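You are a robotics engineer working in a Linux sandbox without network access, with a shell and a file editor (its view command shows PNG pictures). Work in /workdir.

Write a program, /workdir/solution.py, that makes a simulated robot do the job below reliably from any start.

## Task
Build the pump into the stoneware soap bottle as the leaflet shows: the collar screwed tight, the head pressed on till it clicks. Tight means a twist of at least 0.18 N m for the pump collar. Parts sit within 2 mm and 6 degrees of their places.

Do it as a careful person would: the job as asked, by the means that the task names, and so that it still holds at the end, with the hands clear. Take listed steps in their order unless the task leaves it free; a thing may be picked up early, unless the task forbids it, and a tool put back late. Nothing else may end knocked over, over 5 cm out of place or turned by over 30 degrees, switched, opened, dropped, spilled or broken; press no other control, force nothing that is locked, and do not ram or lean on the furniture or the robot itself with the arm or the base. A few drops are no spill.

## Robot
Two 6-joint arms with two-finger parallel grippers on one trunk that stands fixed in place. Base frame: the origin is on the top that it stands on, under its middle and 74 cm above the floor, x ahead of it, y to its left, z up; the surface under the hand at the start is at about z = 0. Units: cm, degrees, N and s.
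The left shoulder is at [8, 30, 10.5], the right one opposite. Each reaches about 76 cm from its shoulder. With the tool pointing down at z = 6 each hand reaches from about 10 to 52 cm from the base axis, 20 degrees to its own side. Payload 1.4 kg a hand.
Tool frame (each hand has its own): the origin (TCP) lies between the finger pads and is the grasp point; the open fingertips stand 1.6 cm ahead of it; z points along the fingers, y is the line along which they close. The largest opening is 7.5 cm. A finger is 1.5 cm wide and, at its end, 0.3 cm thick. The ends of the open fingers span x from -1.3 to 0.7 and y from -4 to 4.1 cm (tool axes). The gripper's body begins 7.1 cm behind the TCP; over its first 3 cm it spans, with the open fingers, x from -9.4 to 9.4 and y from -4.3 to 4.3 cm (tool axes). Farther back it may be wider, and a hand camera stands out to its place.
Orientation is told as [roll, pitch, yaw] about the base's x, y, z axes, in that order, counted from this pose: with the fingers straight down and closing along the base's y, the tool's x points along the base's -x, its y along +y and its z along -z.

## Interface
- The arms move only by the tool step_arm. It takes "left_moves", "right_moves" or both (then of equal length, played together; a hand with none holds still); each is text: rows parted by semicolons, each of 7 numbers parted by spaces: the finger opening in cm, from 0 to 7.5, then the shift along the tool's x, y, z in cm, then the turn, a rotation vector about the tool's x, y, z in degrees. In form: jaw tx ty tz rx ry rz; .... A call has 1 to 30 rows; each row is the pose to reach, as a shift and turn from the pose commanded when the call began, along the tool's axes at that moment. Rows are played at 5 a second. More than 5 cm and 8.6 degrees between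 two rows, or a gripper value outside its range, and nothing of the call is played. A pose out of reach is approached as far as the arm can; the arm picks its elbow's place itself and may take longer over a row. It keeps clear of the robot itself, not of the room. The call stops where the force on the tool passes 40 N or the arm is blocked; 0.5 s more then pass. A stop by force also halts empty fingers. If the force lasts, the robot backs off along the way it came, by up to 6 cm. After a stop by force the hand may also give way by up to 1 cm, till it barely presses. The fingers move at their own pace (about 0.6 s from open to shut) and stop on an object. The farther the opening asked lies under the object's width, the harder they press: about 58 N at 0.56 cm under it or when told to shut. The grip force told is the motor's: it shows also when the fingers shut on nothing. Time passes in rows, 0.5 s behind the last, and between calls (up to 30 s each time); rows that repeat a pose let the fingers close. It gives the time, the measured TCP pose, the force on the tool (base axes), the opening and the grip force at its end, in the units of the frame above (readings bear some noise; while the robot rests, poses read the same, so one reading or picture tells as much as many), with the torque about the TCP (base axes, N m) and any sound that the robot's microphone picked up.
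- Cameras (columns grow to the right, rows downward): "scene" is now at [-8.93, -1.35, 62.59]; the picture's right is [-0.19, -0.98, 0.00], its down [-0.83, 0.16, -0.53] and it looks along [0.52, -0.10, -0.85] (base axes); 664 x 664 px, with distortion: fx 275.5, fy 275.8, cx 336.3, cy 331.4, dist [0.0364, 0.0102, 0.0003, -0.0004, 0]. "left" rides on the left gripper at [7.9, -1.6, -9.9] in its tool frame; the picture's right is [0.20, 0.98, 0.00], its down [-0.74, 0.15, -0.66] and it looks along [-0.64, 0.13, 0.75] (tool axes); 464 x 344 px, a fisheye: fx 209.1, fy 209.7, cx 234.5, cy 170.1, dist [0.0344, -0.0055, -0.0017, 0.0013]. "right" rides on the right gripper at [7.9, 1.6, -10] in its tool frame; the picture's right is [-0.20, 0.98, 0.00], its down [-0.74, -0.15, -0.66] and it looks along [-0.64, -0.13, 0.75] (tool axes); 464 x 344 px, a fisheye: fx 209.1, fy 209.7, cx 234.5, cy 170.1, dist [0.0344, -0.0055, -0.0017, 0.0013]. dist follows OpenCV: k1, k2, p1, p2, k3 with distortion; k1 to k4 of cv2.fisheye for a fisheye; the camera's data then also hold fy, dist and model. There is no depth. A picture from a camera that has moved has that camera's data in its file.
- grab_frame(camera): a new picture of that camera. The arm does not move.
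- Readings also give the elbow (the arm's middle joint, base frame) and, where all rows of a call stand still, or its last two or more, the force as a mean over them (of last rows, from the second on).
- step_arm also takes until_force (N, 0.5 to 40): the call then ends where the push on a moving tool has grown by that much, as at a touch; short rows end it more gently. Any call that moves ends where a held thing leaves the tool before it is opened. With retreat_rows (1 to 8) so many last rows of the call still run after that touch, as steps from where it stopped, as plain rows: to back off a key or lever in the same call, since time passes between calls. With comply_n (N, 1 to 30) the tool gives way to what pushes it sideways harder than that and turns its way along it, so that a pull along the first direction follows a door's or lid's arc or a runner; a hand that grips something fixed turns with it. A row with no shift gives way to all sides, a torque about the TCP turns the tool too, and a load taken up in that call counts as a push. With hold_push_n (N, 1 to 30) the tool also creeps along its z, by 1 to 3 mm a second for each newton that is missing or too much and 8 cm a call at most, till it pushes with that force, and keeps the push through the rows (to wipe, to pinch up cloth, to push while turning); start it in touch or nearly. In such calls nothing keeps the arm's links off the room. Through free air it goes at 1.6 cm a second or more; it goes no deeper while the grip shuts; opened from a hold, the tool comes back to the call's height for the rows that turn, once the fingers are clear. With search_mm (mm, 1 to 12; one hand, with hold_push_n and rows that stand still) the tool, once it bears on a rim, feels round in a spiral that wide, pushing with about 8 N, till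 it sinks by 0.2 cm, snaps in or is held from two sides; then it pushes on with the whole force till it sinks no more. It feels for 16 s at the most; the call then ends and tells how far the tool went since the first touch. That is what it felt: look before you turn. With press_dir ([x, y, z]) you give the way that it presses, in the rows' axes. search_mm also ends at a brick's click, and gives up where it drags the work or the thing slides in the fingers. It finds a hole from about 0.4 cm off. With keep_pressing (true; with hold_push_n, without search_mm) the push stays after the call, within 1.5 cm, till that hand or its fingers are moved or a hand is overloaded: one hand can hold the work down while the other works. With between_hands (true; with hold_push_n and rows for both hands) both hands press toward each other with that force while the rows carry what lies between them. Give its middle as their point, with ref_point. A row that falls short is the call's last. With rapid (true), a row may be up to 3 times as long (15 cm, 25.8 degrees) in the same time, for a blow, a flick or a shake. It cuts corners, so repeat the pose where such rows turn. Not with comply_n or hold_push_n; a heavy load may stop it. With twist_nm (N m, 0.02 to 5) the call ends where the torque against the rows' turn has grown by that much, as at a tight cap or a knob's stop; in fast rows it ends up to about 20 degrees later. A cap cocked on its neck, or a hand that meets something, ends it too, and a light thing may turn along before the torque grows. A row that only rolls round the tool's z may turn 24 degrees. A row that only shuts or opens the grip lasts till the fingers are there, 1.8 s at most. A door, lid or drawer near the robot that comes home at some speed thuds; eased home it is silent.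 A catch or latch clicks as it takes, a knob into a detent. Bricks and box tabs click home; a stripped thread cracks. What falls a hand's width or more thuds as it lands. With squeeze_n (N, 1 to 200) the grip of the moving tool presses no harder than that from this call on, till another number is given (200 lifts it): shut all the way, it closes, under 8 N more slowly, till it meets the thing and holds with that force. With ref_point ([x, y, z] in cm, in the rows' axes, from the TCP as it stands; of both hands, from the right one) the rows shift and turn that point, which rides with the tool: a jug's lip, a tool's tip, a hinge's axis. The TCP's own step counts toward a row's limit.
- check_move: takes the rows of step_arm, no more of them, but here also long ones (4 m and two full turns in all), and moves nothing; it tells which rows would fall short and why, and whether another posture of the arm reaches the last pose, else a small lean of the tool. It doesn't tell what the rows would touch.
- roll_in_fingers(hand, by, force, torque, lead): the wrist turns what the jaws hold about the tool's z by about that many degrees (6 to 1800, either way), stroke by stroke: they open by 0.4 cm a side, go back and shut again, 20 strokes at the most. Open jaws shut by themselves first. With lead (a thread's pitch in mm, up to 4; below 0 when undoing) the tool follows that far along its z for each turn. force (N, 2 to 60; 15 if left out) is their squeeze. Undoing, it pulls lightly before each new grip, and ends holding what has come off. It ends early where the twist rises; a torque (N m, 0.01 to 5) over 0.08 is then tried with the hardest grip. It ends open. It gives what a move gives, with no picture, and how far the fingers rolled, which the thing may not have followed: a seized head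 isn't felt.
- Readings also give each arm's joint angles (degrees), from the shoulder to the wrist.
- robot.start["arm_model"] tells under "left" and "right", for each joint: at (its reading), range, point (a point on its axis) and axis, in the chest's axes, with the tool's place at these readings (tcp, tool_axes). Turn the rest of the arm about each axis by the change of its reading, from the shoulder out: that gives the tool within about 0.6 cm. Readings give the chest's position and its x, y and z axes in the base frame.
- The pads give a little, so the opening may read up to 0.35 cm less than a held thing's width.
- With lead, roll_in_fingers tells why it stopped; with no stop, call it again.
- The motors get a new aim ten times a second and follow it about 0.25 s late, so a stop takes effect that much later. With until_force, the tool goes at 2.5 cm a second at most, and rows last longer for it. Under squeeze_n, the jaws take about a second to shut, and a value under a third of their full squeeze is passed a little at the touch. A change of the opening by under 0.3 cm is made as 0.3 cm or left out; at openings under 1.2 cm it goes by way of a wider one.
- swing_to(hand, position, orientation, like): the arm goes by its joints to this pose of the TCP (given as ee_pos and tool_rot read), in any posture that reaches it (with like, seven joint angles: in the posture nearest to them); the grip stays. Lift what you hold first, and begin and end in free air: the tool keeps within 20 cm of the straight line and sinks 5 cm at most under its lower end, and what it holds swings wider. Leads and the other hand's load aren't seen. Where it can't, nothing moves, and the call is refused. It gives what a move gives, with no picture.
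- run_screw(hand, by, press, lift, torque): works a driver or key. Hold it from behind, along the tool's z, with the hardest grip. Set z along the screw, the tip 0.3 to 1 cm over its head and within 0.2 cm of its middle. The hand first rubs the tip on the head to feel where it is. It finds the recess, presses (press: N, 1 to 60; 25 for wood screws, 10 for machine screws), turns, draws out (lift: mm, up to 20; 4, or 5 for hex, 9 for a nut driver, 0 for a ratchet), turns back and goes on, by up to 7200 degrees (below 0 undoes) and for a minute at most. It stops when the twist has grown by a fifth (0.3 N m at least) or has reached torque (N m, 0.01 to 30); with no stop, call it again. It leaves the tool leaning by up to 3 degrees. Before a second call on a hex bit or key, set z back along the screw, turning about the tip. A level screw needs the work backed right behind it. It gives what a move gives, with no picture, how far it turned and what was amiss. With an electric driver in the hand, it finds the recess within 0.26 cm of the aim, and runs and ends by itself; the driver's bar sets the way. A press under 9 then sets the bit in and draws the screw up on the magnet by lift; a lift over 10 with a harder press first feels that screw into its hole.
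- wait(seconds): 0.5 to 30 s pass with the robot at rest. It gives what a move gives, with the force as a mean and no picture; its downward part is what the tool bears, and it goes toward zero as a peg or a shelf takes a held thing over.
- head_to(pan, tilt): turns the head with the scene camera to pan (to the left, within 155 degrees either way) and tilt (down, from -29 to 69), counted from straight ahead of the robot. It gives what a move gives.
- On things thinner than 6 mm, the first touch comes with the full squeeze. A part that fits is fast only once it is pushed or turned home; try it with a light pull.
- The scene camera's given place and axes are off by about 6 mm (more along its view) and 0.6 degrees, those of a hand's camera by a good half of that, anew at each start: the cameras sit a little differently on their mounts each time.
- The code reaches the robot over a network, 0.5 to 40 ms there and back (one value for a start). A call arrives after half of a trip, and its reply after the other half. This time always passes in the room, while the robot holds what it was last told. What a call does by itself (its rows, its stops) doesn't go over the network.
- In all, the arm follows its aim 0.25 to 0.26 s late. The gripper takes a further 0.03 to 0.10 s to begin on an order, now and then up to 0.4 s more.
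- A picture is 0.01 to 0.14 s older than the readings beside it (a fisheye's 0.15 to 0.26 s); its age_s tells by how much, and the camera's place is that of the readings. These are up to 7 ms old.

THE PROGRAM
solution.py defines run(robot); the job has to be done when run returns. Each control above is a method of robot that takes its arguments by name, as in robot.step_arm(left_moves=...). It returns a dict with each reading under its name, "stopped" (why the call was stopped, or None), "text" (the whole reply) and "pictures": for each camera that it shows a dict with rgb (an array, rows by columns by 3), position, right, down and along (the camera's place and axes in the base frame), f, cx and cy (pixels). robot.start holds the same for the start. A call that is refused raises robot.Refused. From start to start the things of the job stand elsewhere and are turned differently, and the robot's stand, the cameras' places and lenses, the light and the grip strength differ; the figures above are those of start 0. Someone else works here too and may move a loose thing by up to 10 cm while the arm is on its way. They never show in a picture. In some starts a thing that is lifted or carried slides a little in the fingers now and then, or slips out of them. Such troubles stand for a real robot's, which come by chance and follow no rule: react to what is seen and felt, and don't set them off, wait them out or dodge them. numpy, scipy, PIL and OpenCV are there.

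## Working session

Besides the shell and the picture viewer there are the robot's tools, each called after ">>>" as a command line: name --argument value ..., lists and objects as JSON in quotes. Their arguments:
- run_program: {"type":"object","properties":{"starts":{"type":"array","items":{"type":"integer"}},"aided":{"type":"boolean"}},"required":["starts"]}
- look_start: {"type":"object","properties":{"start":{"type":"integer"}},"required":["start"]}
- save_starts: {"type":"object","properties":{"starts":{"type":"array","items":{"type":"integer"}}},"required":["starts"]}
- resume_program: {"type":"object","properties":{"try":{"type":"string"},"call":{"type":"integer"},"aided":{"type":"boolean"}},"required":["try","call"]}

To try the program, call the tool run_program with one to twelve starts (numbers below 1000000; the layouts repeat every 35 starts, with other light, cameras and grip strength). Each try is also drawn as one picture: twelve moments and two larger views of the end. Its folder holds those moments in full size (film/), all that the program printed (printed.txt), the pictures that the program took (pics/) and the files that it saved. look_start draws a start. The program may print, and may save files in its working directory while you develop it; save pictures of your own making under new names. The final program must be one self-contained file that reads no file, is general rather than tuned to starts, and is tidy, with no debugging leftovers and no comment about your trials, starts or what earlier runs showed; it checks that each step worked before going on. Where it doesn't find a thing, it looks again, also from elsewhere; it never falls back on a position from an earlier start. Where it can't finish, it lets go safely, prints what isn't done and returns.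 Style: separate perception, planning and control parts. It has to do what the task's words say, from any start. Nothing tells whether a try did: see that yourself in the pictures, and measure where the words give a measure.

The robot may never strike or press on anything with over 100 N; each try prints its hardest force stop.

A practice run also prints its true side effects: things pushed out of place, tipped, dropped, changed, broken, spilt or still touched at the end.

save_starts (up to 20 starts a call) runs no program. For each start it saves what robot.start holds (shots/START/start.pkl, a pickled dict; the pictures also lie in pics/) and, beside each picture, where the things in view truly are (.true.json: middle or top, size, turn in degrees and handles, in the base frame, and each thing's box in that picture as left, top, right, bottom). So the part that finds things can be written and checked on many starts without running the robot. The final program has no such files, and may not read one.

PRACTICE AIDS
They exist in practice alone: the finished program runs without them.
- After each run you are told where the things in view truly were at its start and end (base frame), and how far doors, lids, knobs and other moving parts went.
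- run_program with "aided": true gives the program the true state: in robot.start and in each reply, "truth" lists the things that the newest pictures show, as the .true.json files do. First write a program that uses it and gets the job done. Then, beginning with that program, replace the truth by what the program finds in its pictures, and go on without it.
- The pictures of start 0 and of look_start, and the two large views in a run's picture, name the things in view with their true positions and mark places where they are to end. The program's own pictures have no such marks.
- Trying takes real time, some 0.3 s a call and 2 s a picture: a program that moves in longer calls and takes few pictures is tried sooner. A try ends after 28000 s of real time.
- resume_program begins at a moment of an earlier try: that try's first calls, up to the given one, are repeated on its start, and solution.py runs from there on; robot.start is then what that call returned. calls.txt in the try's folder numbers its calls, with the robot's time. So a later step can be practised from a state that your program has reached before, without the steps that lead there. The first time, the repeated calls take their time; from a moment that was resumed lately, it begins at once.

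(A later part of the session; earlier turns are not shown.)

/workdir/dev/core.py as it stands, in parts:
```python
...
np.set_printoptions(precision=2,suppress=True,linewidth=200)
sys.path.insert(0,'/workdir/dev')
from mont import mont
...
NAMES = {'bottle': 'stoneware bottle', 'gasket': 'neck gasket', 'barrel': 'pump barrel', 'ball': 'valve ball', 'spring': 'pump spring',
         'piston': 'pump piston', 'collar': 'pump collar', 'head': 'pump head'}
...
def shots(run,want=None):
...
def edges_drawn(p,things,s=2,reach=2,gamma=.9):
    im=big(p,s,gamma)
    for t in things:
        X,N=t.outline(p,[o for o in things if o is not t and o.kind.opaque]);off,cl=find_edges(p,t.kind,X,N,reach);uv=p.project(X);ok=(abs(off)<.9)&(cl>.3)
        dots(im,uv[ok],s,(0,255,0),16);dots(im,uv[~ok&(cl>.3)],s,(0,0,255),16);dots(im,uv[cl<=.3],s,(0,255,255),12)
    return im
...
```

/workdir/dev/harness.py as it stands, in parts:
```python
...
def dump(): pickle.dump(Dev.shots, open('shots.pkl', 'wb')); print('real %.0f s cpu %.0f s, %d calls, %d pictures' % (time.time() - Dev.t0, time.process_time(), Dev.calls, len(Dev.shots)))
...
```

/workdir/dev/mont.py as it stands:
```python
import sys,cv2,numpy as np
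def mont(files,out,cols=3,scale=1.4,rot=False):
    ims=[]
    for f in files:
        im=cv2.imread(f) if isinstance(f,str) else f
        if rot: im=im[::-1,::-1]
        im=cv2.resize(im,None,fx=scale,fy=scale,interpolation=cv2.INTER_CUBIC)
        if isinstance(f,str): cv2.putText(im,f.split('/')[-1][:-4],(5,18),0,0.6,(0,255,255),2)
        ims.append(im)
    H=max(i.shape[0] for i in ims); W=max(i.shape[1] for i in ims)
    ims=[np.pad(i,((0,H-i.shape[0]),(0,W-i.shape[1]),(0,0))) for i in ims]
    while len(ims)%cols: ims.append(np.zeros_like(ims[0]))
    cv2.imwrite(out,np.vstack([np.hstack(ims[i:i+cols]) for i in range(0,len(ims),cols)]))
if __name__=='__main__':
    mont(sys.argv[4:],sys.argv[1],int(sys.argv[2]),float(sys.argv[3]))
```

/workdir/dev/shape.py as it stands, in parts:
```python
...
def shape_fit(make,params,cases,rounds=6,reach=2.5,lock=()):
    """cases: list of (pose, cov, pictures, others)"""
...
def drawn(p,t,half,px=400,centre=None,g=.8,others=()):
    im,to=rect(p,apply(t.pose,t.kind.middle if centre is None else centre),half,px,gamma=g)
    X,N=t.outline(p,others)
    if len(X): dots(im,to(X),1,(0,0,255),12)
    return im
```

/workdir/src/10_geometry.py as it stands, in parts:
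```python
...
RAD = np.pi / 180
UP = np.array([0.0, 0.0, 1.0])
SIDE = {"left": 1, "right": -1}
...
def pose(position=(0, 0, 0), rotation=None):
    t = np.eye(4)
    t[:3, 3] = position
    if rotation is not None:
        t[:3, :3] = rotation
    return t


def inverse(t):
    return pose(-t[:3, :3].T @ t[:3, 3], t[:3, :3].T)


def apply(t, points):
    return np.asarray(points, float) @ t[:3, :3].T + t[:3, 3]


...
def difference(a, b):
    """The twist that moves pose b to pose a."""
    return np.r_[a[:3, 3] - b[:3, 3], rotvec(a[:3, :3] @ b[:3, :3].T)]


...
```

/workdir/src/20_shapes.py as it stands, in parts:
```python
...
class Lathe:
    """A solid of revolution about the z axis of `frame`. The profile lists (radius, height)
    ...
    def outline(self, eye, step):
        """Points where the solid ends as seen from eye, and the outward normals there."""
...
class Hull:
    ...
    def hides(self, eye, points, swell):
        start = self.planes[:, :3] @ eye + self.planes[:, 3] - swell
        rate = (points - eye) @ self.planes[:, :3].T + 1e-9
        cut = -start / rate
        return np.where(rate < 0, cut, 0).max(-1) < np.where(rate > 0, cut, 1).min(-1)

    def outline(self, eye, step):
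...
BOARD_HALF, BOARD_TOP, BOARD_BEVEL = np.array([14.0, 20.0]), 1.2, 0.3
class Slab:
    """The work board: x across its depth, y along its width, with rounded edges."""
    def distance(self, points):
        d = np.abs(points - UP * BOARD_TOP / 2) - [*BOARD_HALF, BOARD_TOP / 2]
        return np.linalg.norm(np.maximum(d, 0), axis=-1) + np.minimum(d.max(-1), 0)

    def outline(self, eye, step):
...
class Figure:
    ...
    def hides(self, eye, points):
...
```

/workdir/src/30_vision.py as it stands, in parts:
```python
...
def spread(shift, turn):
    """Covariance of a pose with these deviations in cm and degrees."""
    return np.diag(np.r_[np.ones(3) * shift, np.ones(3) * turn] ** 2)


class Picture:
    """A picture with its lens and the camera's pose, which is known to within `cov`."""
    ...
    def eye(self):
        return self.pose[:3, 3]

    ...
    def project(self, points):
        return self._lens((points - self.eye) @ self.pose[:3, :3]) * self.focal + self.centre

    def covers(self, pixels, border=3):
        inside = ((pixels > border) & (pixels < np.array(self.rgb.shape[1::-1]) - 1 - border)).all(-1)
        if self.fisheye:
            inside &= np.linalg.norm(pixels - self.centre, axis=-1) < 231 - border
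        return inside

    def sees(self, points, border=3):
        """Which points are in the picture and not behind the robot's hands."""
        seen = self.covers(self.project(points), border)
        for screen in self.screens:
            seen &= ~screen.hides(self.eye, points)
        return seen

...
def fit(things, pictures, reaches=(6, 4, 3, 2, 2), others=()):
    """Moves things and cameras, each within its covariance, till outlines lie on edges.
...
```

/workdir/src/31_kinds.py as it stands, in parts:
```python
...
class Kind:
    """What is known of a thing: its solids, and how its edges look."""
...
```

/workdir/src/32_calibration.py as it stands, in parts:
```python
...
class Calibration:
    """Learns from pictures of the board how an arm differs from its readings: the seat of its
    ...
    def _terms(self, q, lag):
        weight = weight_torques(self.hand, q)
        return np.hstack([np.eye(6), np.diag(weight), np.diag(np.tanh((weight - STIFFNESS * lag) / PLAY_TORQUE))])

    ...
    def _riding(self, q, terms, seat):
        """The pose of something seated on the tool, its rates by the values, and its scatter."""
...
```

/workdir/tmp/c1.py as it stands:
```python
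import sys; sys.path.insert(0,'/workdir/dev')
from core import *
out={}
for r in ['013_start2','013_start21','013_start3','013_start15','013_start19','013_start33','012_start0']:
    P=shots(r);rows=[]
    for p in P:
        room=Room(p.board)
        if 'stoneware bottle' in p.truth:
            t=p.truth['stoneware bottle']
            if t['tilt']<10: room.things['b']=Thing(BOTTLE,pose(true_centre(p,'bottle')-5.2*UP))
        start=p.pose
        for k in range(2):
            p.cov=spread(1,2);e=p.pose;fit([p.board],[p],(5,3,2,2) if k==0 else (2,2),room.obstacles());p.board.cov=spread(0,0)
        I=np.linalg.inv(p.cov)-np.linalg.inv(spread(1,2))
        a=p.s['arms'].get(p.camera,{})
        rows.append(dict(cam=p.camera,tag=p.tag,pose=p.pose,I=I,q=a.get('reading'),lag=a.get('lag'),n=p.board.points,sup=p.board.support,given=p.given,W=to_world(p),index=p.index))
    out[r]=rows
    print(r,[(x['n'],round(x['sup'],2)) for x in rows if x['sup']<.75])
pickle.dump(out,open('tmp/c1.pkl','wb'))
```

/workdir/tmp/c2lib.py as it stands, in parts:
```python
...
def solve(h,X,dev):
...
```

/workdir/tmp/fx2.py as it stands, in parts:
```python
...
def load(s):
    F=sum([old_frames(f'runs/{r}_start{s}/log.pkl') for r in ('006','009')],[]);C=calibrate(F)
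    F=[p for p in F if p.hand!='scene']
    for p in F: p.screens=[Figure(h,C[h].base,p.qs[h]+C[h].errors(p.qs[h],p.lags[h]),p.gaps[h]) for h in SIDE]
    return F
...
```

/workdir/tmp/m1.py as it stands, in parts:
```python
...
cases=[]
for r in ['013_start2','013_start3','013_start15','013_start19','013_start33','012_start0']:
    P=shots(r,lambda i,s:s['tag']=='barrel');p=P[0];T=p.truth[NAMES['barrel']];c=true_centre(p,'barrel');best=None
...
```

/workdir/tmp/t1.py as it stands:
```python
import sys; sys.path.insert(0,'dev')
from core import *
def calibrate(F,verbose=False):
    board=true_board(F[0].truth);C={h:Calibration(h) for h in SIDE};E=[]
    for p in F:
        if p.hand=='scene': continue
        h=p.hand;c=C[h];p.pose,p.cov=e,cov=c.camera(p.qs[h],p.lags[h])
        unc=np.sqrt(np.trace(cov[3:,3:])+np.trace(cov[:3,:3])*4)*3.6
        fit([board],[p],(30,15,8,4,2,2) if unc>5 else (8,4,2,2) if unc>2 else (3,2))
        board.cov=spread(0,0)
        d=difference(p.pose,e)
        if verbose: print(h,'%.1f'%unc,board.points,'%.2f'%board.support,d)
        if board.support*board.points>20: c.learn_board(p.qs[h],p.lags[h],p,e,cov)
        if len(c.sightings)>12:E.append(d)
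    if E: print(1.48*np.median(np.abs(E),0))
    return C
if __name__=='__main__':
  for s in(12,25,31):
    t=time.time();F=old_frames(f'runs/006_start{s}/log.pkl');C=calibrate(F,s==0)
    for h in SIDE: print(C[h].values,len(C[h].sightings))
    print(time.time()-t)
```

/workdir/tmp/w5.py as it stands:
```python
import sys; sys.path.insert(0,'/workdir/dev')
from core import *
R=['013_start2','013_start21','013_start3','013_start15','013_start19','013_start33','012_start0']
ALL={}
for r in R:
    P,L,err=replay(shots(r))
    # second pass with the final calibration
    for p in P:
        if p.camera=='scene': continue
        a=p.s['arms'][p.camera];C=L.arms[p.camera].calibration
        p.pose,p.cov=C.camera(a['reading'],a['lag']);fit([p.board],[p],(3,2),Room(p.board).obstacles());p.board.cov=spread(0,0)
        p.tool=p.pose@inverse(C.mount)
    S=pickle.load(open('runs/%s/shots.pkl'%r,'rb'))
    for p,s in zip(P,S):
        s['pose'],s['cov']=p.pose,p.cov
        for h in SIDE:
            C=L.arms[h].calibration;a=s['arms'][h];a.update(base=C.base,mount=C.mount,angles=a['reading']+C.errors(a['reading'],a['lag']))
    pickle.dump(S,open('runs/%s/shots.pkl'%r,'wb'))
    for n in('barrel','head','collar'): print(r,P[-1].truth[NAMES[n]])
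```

View /workdir/tmp/o.png

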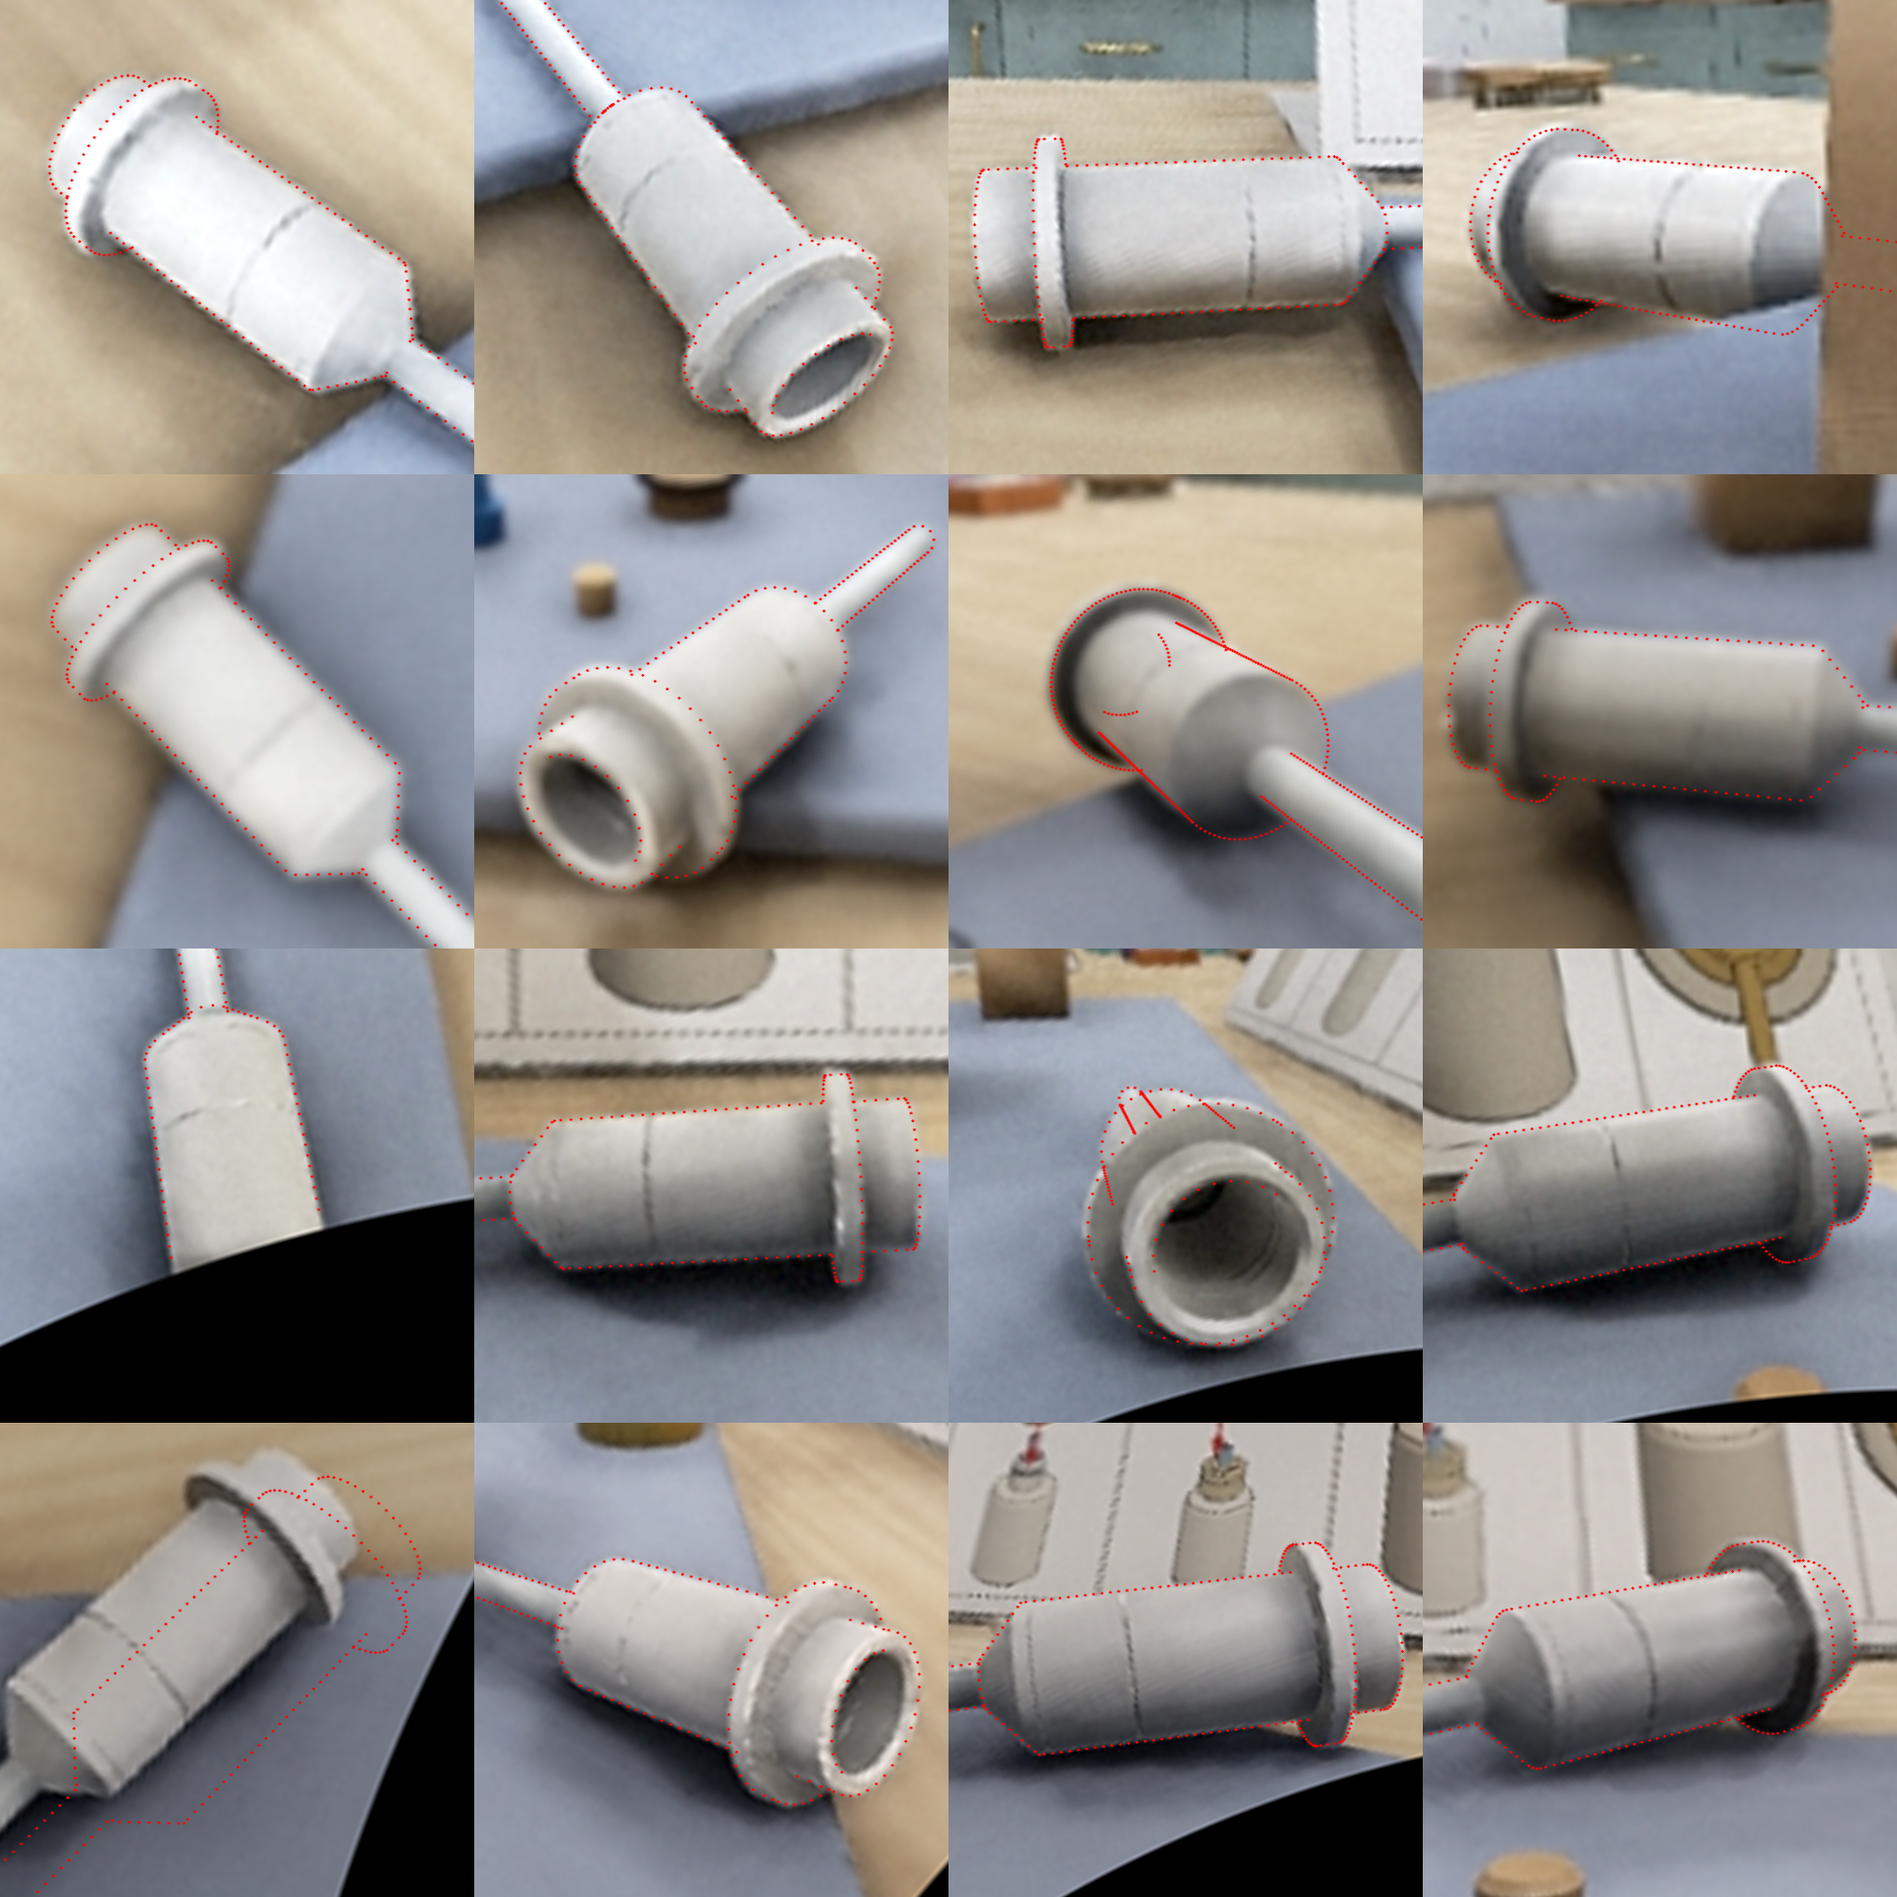

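```bash
cd /workdir; cat > tmp/w7.py <<'E'
import sys; sys.path.insert(0,'/workdir/dev')
from core import *
P=shots('013_start19')
for i in (31,32,33): 
    p=P[i];print(i,p.truth[NAMES['barrel']],p.s['arms']['right']['lag'],p.s['arms']['right']['reading'],p.s['data']['age_s'],p.s['call'],np.sqrt(np.diag(p.cov)))
mont([edges_drawn(P[i],[P[i].board],1.5) for i in (31,32,33)],'tmp/o.png',3,1)
E
python3 tmp/w7.py; grep -n NOTE runs/013_start19/printed.txt; sed -n 60,70p runs/013_start19/calls.txt
```

```text
31 {'name': 'pump barrel', 'centre': [40.3, -2.4, 2.2], 'size': [2.9, 2.9, 10.8], 'yaw': 32.0, 'tilt': 84, 'foot_top_z': [0.3, 4.2]} [ 0.44 -1.19  0.93 -0.97 -0.63 -0.6 ] [  51.51    5.98   10.54   55.64   -9.95 -105.45] 0.219 69 [0.07 0.05 0.07 0.1  0.14 0.07]
32 {'name': 'pump barrel', 'centre': [40.3, -2.4, 2.2], 'size': [2.9, 2.9, 10.8], 'yaw': 32.0, 'tilt': 84, 'foot_top_z': [0.3, 4.2]} [-0.4   0.29  1.09  1.02 -0.93  0.51] [ 48.5   62.56 -65.04  81.77 -33.03 -10.81] 0.217 71 [0.07 0.07 0.08 0.18 0.18 0.14]
33 {'name': 'pump barrel', 'centre': [40.3, -2.4, 2.2], 'size': [2.9, 2.9, 10.8], 'yaw': 32.0, 'tilt': 84, 'foot_top_z': [0.3, 4.2]} [-0.24 -1.04  0.94 -1.46  0.49 -0.51] [ 39.05   0.27  53.05 -34.73  12.11 -68.61] 0.205 74 [0.07 0.09 0.09 0.11 0.19 0.12]
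60 138.0 s grab_frame
61 142.2 s step_arm
62 142.2 s grab_frame
63 148.9 s step_arm
64 149.8 s step_arm
65 149.8 s grab_frame
66 155.1 s step_arm
67 155.1 s grab_frame
68 159.3 s step_arm
69 159.4 s grab_frame
70 165.7 s step_arm
```

View /workdir/tmp/o.png

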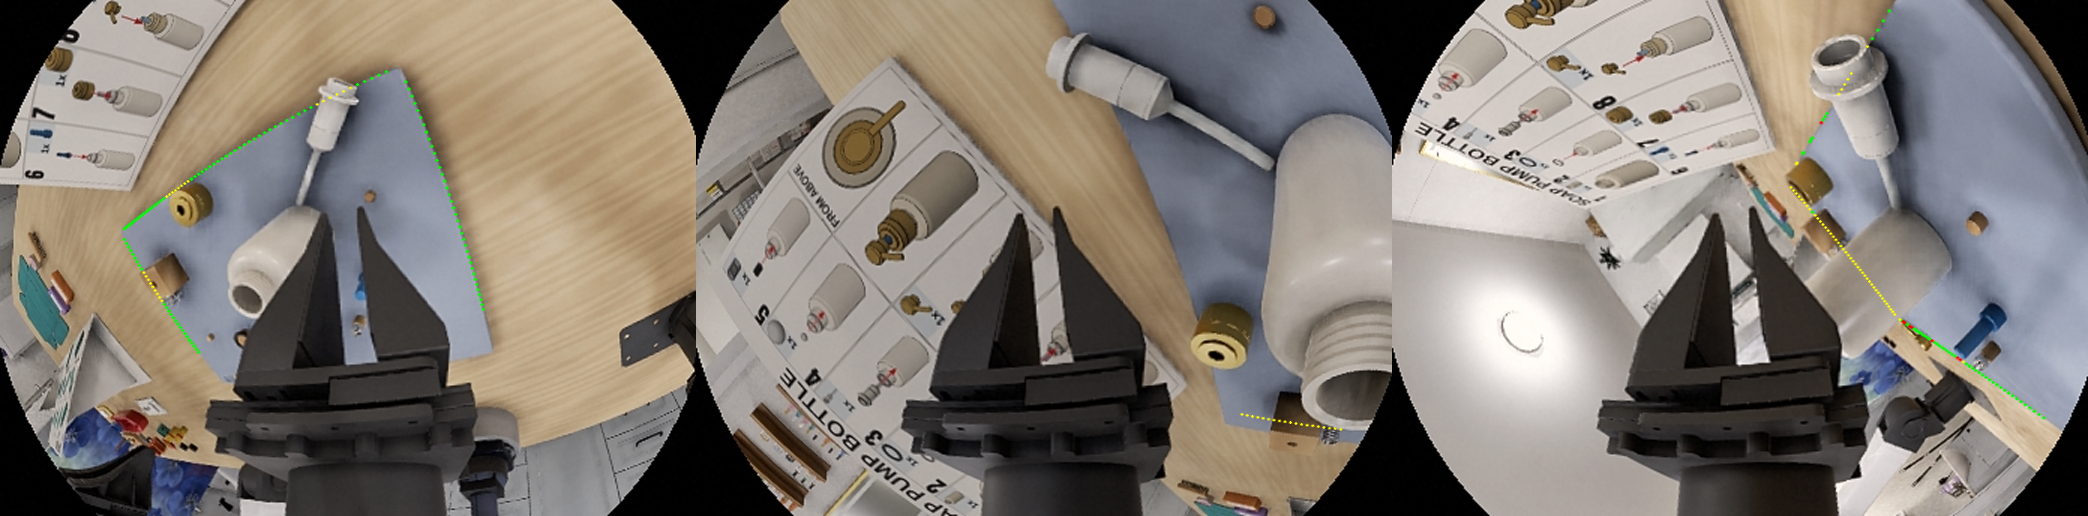

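```bash
cd /workdir; python3 - <<'E'
s=open('src/20_shapes.py').read()
s=s.replace('''        d = np.abs(points - UP * BOARD_TOP / 2) - [*BOARD_HALF, BOARD_TOP / 2]
        return np.linalg.norm(np.maximum(d, 0), axis=-1) + np.minimum(d.max(-1), 0)
''','''        d = np.abs(points - UP * BOARD_TOP / 2) - [*BOARD_HALF, BOARD_TOP / 2] + BOARD_BEVEL
        return np.linalg.norm(np.maximum(d, 0), axis=-1) + np.minimum(d.max(-1), 0) - BOARD_BEVEL
''')
open('src/20_shapes.py','w').write(s)
E
cat > tmp/w7.py <<'E'
import sys; sys.path.insert(0,'/workdir/dev')
from core import *
P=shots('013_start19')
p=P[32];e=p.pose
X,N=Slab().outline(apply(inverse(p.board.pose),p.eye),1);X=apply(p.board.pose,X)
print(len(X),p.covers(p.project(X)).sum(),p.sees(X).sum(),[s.hides(p.eye,X).sum() for s in p.screens],p.board.hides(p.eye,X+N*.04).sum())
p.cov=spread(1,2);fit([p.board],[p],(20,10,5,3,2));print(difference(p.pose,e),p.board.support,np.sqrt(np.diag(p.cov)))
print(p.given,p.pose)
mont([edges_drawn(P[i],[P[i].board],1.5) for i in (31,32,33)],'tmp/o.png',3,1)
E
python3 tmp/w7.py; sed -n 70,75p runs/013_start19/calls.txt; cat runs/013_start19/printed.txt | tail -5 | cut -c1-200
```

```text
132 49 49 [np.int64(0), np.int64(0)] 0
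[-0.07 -0.14 -0.37 -1.16  1.26  0.28] 0.6428571428571429 [0.56 0.94 0.72 1.08 1.04 0.6 ]
[[-0.55  0.16  0.82 35.58]
 [ 0.64  0.71  0.29 -2.97]
 [-0.53  0.69 -0.49 15.  ]
 [ 0.    0.    0.    1.  ]] [[-0.58  0.17  0.8  36.15]
 [ 0.59  0.77  0.26 -3.33]
 [-0.57  0.62 -0.54 15.41]
 [ 0.    0.    0.    1.  ]]
70 165.7 s step_arm
71 165.7 s grab_frame
72 172.7 s step_arm
73 175.7 s step_arm
74 175.7 s grab_frame
75 178.7 s step_arm
right [-0.09 -0.22  0.59 -0.14  0.35 -0.22] [ 0.13 -0.06 -0.08  0.09 -0.17  0.06] 125 0.80
right [-0.35  0.08 -0.83  0.87  0.34 -0.52] [ 0.17 -0.04  0.02 -0.06  0.    0.04] 136 0.71
right [-0.02  0.53 -0.08  0.09 -0.1  -0.05] [ 0.15 -0.    0.02 -0.11  0.06  0.06] 127 0.86
[0.38 0.81 0.82 0.93 0.69 0.61] [ 2.11 -0.05 -0.18  0.   -0.93  0.21  0.35  0.46 -0.86  0.12 -0.01 -0.1   0.09  0.53 -0.08  2.4  -1.37 -0.31  0.    0.    0.03  0.43  0.21  0.19  0.13  0.16  0.1   0.15
real 147 s cpu 10 s, 79 calls, 36 pictures
```

View /workdir/tmp/o.png

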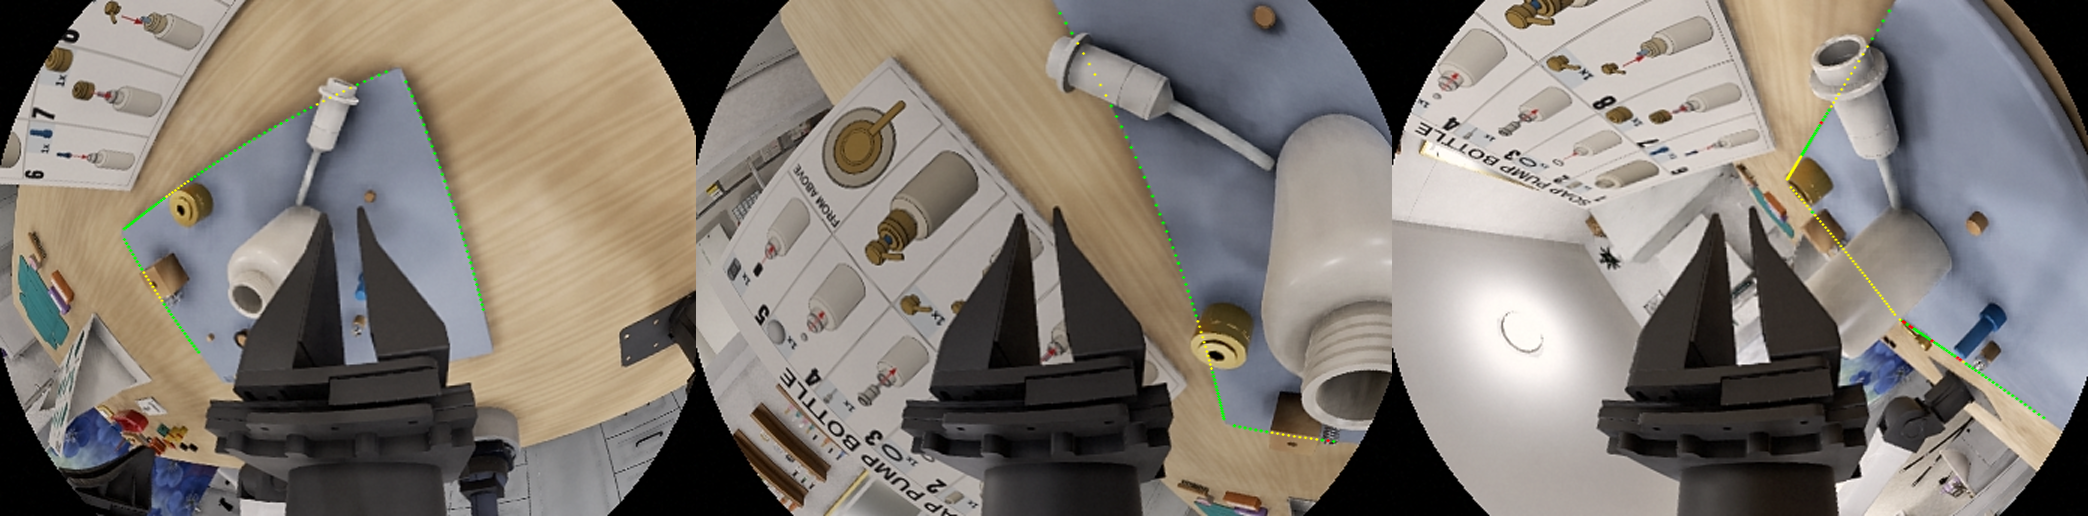

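```bash
cd /workdir; sed -i 's/(5,3,2,2) if k==0/(12,6,3,2) if k==0/' tmp/c1.py; python3 tmp/c1.py >/dev/null; cat > tmp/c4.py <<'E'
import sys; sys.path.insert(0,'/workdir/dev')
from core import *
from scipy.optimize import least_squares
D=pickle.load(open('tmp/c1.pkl','rb'))
def run(extra,sig,show=False):
  tot=0;n=0;out=[]
  for r,rows in D.items():
    for h in SIDE:
      q0=[x for x in rows if x['cam']==h][0]['q']
      X=[x for x in rows if x['cam']==h and x['n']*x['sup']>25 and x['tag']!='start']
      C=Calibration(h,q0);T=[np.hstack([C._terms(x['q'],x['lag']),extra(h,x['q'],x['lag'])]) for x in X]
      k=T[0].shape[1]-18;mean=np.r_[C.values,np.zeros(k)];dev=np.r_[C.DEVIATION,np.ones(k)*sig];v=mean.copy()
      for it in range(7):
        C.values=v;A=[];b=[];E=[]
        for x,t in zip(X,T):
            cam,rates,sc=C._riding(x['q'],t,C.mount)
            w,V=np.linalg.eigh(x['I']);I=(V*np.maximum(w,1e-3))@V.T
            L=np.linalg.cholesky(np.linalg.inv(np.linalg.inv(I)+sc)).T
            e=difference(x['pose'],cam);c=((L@e)**2).sum();wt=1 if it<2 else (1+c/20)**-.5
            A.append(L@rates*wt);b.append(L@e*wt)
            J=L@rates[:,12:18];dq=np.linalg.solve(J.T@J+np.eye(6)/.5**2,J.T@L@e);E.append((c,r,h,x['index'],x['q'],x['lag'],dq))
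        A=np.vstack(A+[np.diag(1/dev)]);b=np.concatenate(b+[(mean-v)/dev]);v=v+np.linalg.lstsq(A,b,rcond=None)[0]
      ev=sum(20*np.log1p(e[0]/20) for e in E)+(((v-mean)/dev)**2).sum()+np.linalg.slogdet((A*dev).T@(A*dev))[1]
      tot+=ev;n+=6*len(X);out+=E
      if show and k: print(r,h,v[30:],v[12:18])
  print('evidence %.0f of %d'%(tot,n));return out
if __name__=='__main__':
  E=run(lambda h,q,l:np.zeros((6,0)),1)
  for e in sorted(E,key=lambda e:-e[0])[:16]: print('%.0f'%e[0],*e[1:])
  print('linear');run(lambda h,q,l:np.diag(q/90),.5,True)
  print('sincos');run(lambda h,q,l:np.hstack([np.diag(np.sin(q*RAD)),np.diag(np.cos(q*RAD))]),.5)
  print('sincos2');run(lambda h,q,l:np.hstack([np.diag(np.sin(2*q*RAD)),np.diag(np.cos(2*q*RAD))]),.2)
E
python3 tmp/c4.py
```

```text
evidence 2505 of 1260
100 013_start3 left 19 [-78.62 -22.23  49.06  43.38  48.06 -41.03] [-0.35 -0.42  0.9   0.3  -0.83  0.81] [-0.77 -0.23  0.79 -0.17  0.48 -1.49]
96 013_start19 right 32 [ 48.5   62.56 -65.04  81.77 -33.03 -10.81] [-0.4   0.29  1.09  1.02 -0.93  0.51] [ 0.03  0.53  0.41  0.27 -0.01 -0.17]
46 012_start0 left 8 [ -8.51  -7.39  33.01  72.66 -21.71  -8.23] [-0.27  0.51  0.91 -0.68 -0.86 -0.52] [-0.74  0.03 -0.18 -0.07  0.34 -0.1 ]
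40 013_start3 left 11 [-51.31 -26.71  36.15  60.55 -12.45 -35.81] [ 0.04 -0.39  0.79 -0.87 -0.72 -0.97] [-0.26  0.17 -0.29  0.2   0.11  0.69]
40 013_start15 right 23 [65.19  4.23  7.25 81.76 -7.55 33.27] [ 0.18 -0.59  0.32  0.41 -0.5   0.59] [ 0.32  0.08 -0.15  0.1  -0.34 -0.48]
35 013_start19 right 30 [ 31.99  37.81 -35.19  79.76  12.7  -91.91] [-0.14  0.65  0.04 -0.01  0.39 -0.25] [-0.42 -0.43 -0.54  0.07 -0.06 -0.14]
31 012_start0 left 21 [-15.77  42.26 -31.59  80.74 -39.55 103.21] [ 0.27  0.81 -0.59  0.03 -0.91  0.16] [ 0.27 -0.17 -0.46  0.31  0.19 -0.17]
29 013_start19 left 9 [-4.47 14.6  -5.08 57.8   3.46 87.62] [ 0.34  0.92 -1.21 -0.66 -0.63  0.85] [ 0.64 -0.17 -0.17  0.27 -0.23  0.45]
27 013_start15 right 35 [ 14.27 -33.19  68.16   8.43  46.53   0.3 ] [ 0.28 -0.07  0.72  1.28 -0.65 -0.67] [-0.54 -0.28  0.41  0.    0.63 -0.28]
26 012_start0 right 30 [  36.41   34.39  -14.54   83.53   10.7  -111.18] [ 0.39  1.28 -1.26  0.67 -0.65 -0.82] [ 0.15  0.09 -0.54  0.17  0.06  0.42]
24 013_start3 right 27 [  7.41 -13.53  24.06  73.31  -8.37 -88.08] [-0.1  -1.06 -0.77 -0.76  0.49 -0.2 ] [-0.01  0.05  0.13 -0.09 -0.37 -0.31]
24 013_start3 left 8 [-32.7   18.21 -10.7   69.84  11.75  60.24] [-0.23  1.01 -1.12 -0.62  0.68  0.56] [ 0.55 -0.11  0.26 -0.09 -0.54  0.4 ]
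23 013_start19 left 8 [-17.18 -25.84  36.98  77.54  12.36  40.85] [-0.58 -0.69  0.87  0.35  0.55  0.62] [-0.01 -0.47  0.16  0.46 -0.13 -0.22]
20 013_start3 left 15 [-52.75  47.54 -57.22  79.11 -11.17 -88.52] [ 0.28  1.99 -2.54  0.1  -0.93  0.62] [-0.17  0.05 -0.26  0.03  0.35  0.27]
20 013_start15 left 19 [-29.75 -18.03  61.56  16.86 -38.69 -12.23] [ 0.34 -0.46  1.14 -1.42 -0.95 -0.89] [-0.08 -0.72  0.31  0.3  -0.16 -0.15]
18 012_start0 right 26 [ 66.67  28.33 -35.2   76.85   3.62  55.75] [ 0.1   1.32 -1.02  0.61  0.45  0.51] [ 0.3  -0.18 -0.09  0.17 -0.04 -0.08]
linear
013_start2 left [-0.37 -0.12 -0.13 -0.32  0.18 -0.06] [-0.23  0.14 -0.82 -3.44  0.56 -0.07]
013_start2 right [ 0.03  0.16  0.27 -0.07 -0.02 -0.03] [-0.12  0.01 -0.42 -4.34  1.    5.7 ]
013_start21 left [ 0.13  0.01  0.41 -0.15 -0.53 -0.05] [ 0.48  1.29 -0.99  3.37 -1.82  0.9 ]
013_start21 right [ 0.26 -0.24  0.16 -0.05  0.31 -0.08] [ 0.24  1.04 -0.35  0.06 -1.13  0.13]
013_start3 left [ 0.36  0.12  0.28 -0.14  0.15 -0.16] [ 0.32  0.35 -0.56 -0.94 -1.2  -0.85]
013_start3 right [ 0.25  0.23  0.32 -0.31  0.25 -0.01] [-0.01  0.25 -0.86 -1.83  0.05 -2.65]
013_start15 left [ 0.42 -0.05  0.45  0.5  -0.14 -0.07] [-0.01 -0.18 -0.67 -6.86 -0.23  0.91]
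013_start15 right [-0.04  0.04  0.64  0.02  0.2  -0.01] [ 0.    0.79 -0.53  0.55  1.93  3.08]
013_start19 left [ 0.42 -0.04  0.12 -0.36  0.02 -0.03] [ 0.01  0.5  -0.74  5.83  0.98 -2.08]
013_start19 right [ 0.29  0.19 -0.03  0.12 -0.01 -0.03] [ 0.11  0.49 -0.32  2.37 -1.51 -0.25]
013_start33 left [-0.01  0.12  0.17 -0.07 -0.1  -0.01] [ 0.21 -0.03 -0.9   0.84 -1.64  1.95]
013_start33 right [ 0.   -0.04  0.39 -0.06 -0.2   0.01] [ 0.03  0.94 -1.16 -1.89  0.95 -0.73]
012_start0 left [ 0.25 -0.01  0.62  0.34 -0.1  -0.16] [ 0.25  0.62 -1.41 -1.72 -0.84  0.55]
012_start0 right [ 0.23 -0.1   0.42  0.17  0.15 -0.14] [ 0.19  0.63 -1.2   2.3  -0.67 -1.6 ]
evidence 2561 of 1260
sincos
evidence 2630 of 1260
sincos2
evidence 2561 of 1260
```

```bash
cd /workdir; python3 tmp/w5.py > /dev/null; sed -i 's/C={h:Calibration(h) for h in SIDE}/C={h:Calibration(h,backward(h,pose([39.75,29.4*SIDE[h],12],TOOL_DOWN))) for h in SIDE}/' tmp/t1.py
cat > tmp/m2.py <<'E'
import sys; sys.path.insert(0,'/workdir/dev');sys.path.insert(0,'tmp')
from shape import *
from fx2 import load
F={s:load(s) for s in (25,31)}
for s in F: print([p.tag[:2] for p in F[s] if p.tag])
pickle.dump({s:[dict(p.__dict__,screens=[]) for p in F[s] if p.tag] for s in F},open('tmp/old.pkl','wb'))
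E
python3 tmp/m2.py
cat > tmp/m3.py <<'E'
import sys; sys.path.insert(0,'/workdir/dev')
from shape import *
O=pickle.load(open('tmp/old.pkl','rb'));F={}
for s in O:
    F[s]=[]
    for d in O[s]: p=Picture.__new__(Picture);p.__dict__=d;F[s].append(p)
def cs(names,truth,dz,cov):
    return [(pose(np.array(F[s][0].truth[truth]['centre'])-dz*UP),cov,[p for p in F[s] if p.tag[0] in names],[]) for s in F if any(p.tag[0] in names for p in F[s])]
ims=[]
def bottle(r,z1,a,za,b,zb,zn,rn,rt,top,bore):
    return Kind('b',[Lathe([(0,0),(r-.15,0),(r,.15),(r,z1),(a,za),(b,zb),(rn,zn),(rn,top-.15),(rt,top),(bore,top),(bore,6),(0,6)])],[0,0,5.2],6,any_borders)
out=shape_fit(bottle,dict(r=2.9,z1=7.9,a=2.65,za=8.45,b=2.1,zb=8.75,zn=8.85,rn=1.46,rt=1.4,top=10.4,bore=1.1),cs(('neck','bottle'),'stoneware bottle',5.2,spread([.2,.2,.02],.1)))
ims+=[drawn(p,t,2.6,380,[0,0,9.5]) for t,Q in out for p in Q if p.tag[0]=='neck'][:10]
def gasket(ro,ri,t): return Kind('g',[Lathe([(ri,0),(ro-.04,0),(ro,.04),(ro,t-.04),(ro-.04,t),(ri,t)])],[0,0,.15],1.5,any_borders)
out=shape_fit(gasket,dict(ro=1.46,ri=1.07,t=.3),cs(('neck gasket',),'neck gasket',.15,spread(.1,1)))
ims+=[drawn(p,t,2,380) for t,Q in out for p in Q][:5]
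def piston(rb,hb,rs,top): return Kind('p',[Lathe([(0,0),(rb-.04,0),(rb,.04),(rb,hb-.04),(rb-.04,hb),(rs,hb),(rs,top-.04),(rs-.04,top),(0,top)])],[0,0,1.8],2,any_borders)
out=shape_fit(piston,dict(rb=.75,hb=.85,rs=.49,top=3.58),cs(('pump piston',),'pump piston',1.8,spread([.1,.1,.02],.3)))
ims+=[drawn(p,t,2.3,380) for t,Q in out for p in Q][:5]
def ball(r): return Kind('b',[Lathe([(r*np.sin(a),-r*np.cos(a)) for a in np.linspace(0,np.pi,19)])],[0,0,0],.6,any_borders)
out=shape_fit(ball,dict(r=.58),cs(('valve ball',),'valve ball',0,spread(.1,.1)))
ims+=[drawn(p,t,1.5,380) for t,Q in out for p in Q][:5]
mont(ims,'tmp/o.png',5,1)
print([(t['name'],t['size']) for t in F[31][0].truth.values()])
E
python3 tmp/m3.py
```

```text
[0.03 0.02 0.03 0.06 0.07 0.05]
[0.02 0.02 0.03 0.06 0.06 0.05]
[('neck gasket', 12), ('neck gasket', 22), ('neck gasket', 45), ('neck gasket', 80), ('pump piston', 12), ('pump piston', 22), ('pump piston', 45), ('pump piston', 80), ('pump collar', 12), ('pump collar', 45), ('pump collar', 80), ('neck', 0), ('neck', 10), ('neck', 33), ('neck', 68), ('bottle', 12), ('bottle', 22), ('bottle', 45), ('bottle', 80), ('valve ball', 12), ('valve ball', 22), ('valve ball', 45), ('valve ball', 80), ('pump spring', 12), ('pump spring', 22), ('pump spring', 45), ('pump spring', 80), ('pump head', 22), ('pump head', 45), ('pump head', 80)]
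[('neck gasket', 12), ('neck gasket', 22), ('neck gasket', 45), ('neck gasket', 80), ('pump spring', 22), ('pump spring', 45), ('pump spring', 80), ('valve ball', 12), ('valve ball', 22), ('valve ball', 45), ('valve ball', 80), ('pump piston', 12), ('pump piston', 22), ('pump piston', 45), ('pump piston', 80), ('pump collar', 12), ('pump collar', 22), ('pump collar', 45), ('pump collar', 80), ('pump head', 22), ('pump head', 45), ('pump head', 80), ('neck', 0), ('neck', 10), ('neck', 33), ('neck', 68), ('bottle', 12), ('bottle', 22), ('bottle', 45), ('bottle', 80)]
{'r': (2.912, 0.004), 'z1': (8.017, 0.026), 'a': (2.768, 0.011), 'za': (8.508, 0.021), 'b': (2.3, 0.03), 'zb': (8.817, 0.016), 'zn': (8.671, 0.021), 'rn': (1.478, 0.004), 'rt': (1.459, 0.007), 'top': (10.416, 0.013), 'bore': (1.141, 0.006)}
[0.91, 0.91]
{'ro': (1.474, 0.005), 'ri': (0.985, 0.005), 't': (0.219, 0.006)}
[0.85, 0.85]
{'rb': (0.746, 0.004), 'hb': (0.967, 0.009), 'rs': (0.49, 0.002), 'top': (3.575, 0.011)}
[0.87, 0.94]
{'r': (0.571, 0.003)}
[0.74, 0.77]
[('stoneware bottle', [5.8, 5.8, 10.4]), ('neck gasket', [2.9, 2.9, 0.3]), ('pump barrel', [2.9, 2.9, 10.8]), ('valve ball', [1.2, 1.2, 1.2]), ('pump spring', [1.4, 1.5, 2.2]), ('pump piston', [1.5, 1.5, 3.6]), ('pump collar', [3.7, 3.7, 2.9]), ('pump head', [2.6, 5.7, 2.2]), ('blue work board', [40.0, 28.0, 4.8]), ('salts carton', [7.0, 4.0, 2.0]), ('soap pump leaflet', [42.0, 19.3, 26.5]), ('lavender soap', [7.2, 4.4, 2.1]), ('nail brush', [7.0, 3.0, 2.1]), ('gift box leaflet', [42.0, 19.3, 26.5]), ('upper deck', [13.8, 5.6, 2.0]), ('boat funnel', [1.8, 1.9, 4.4])]
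```

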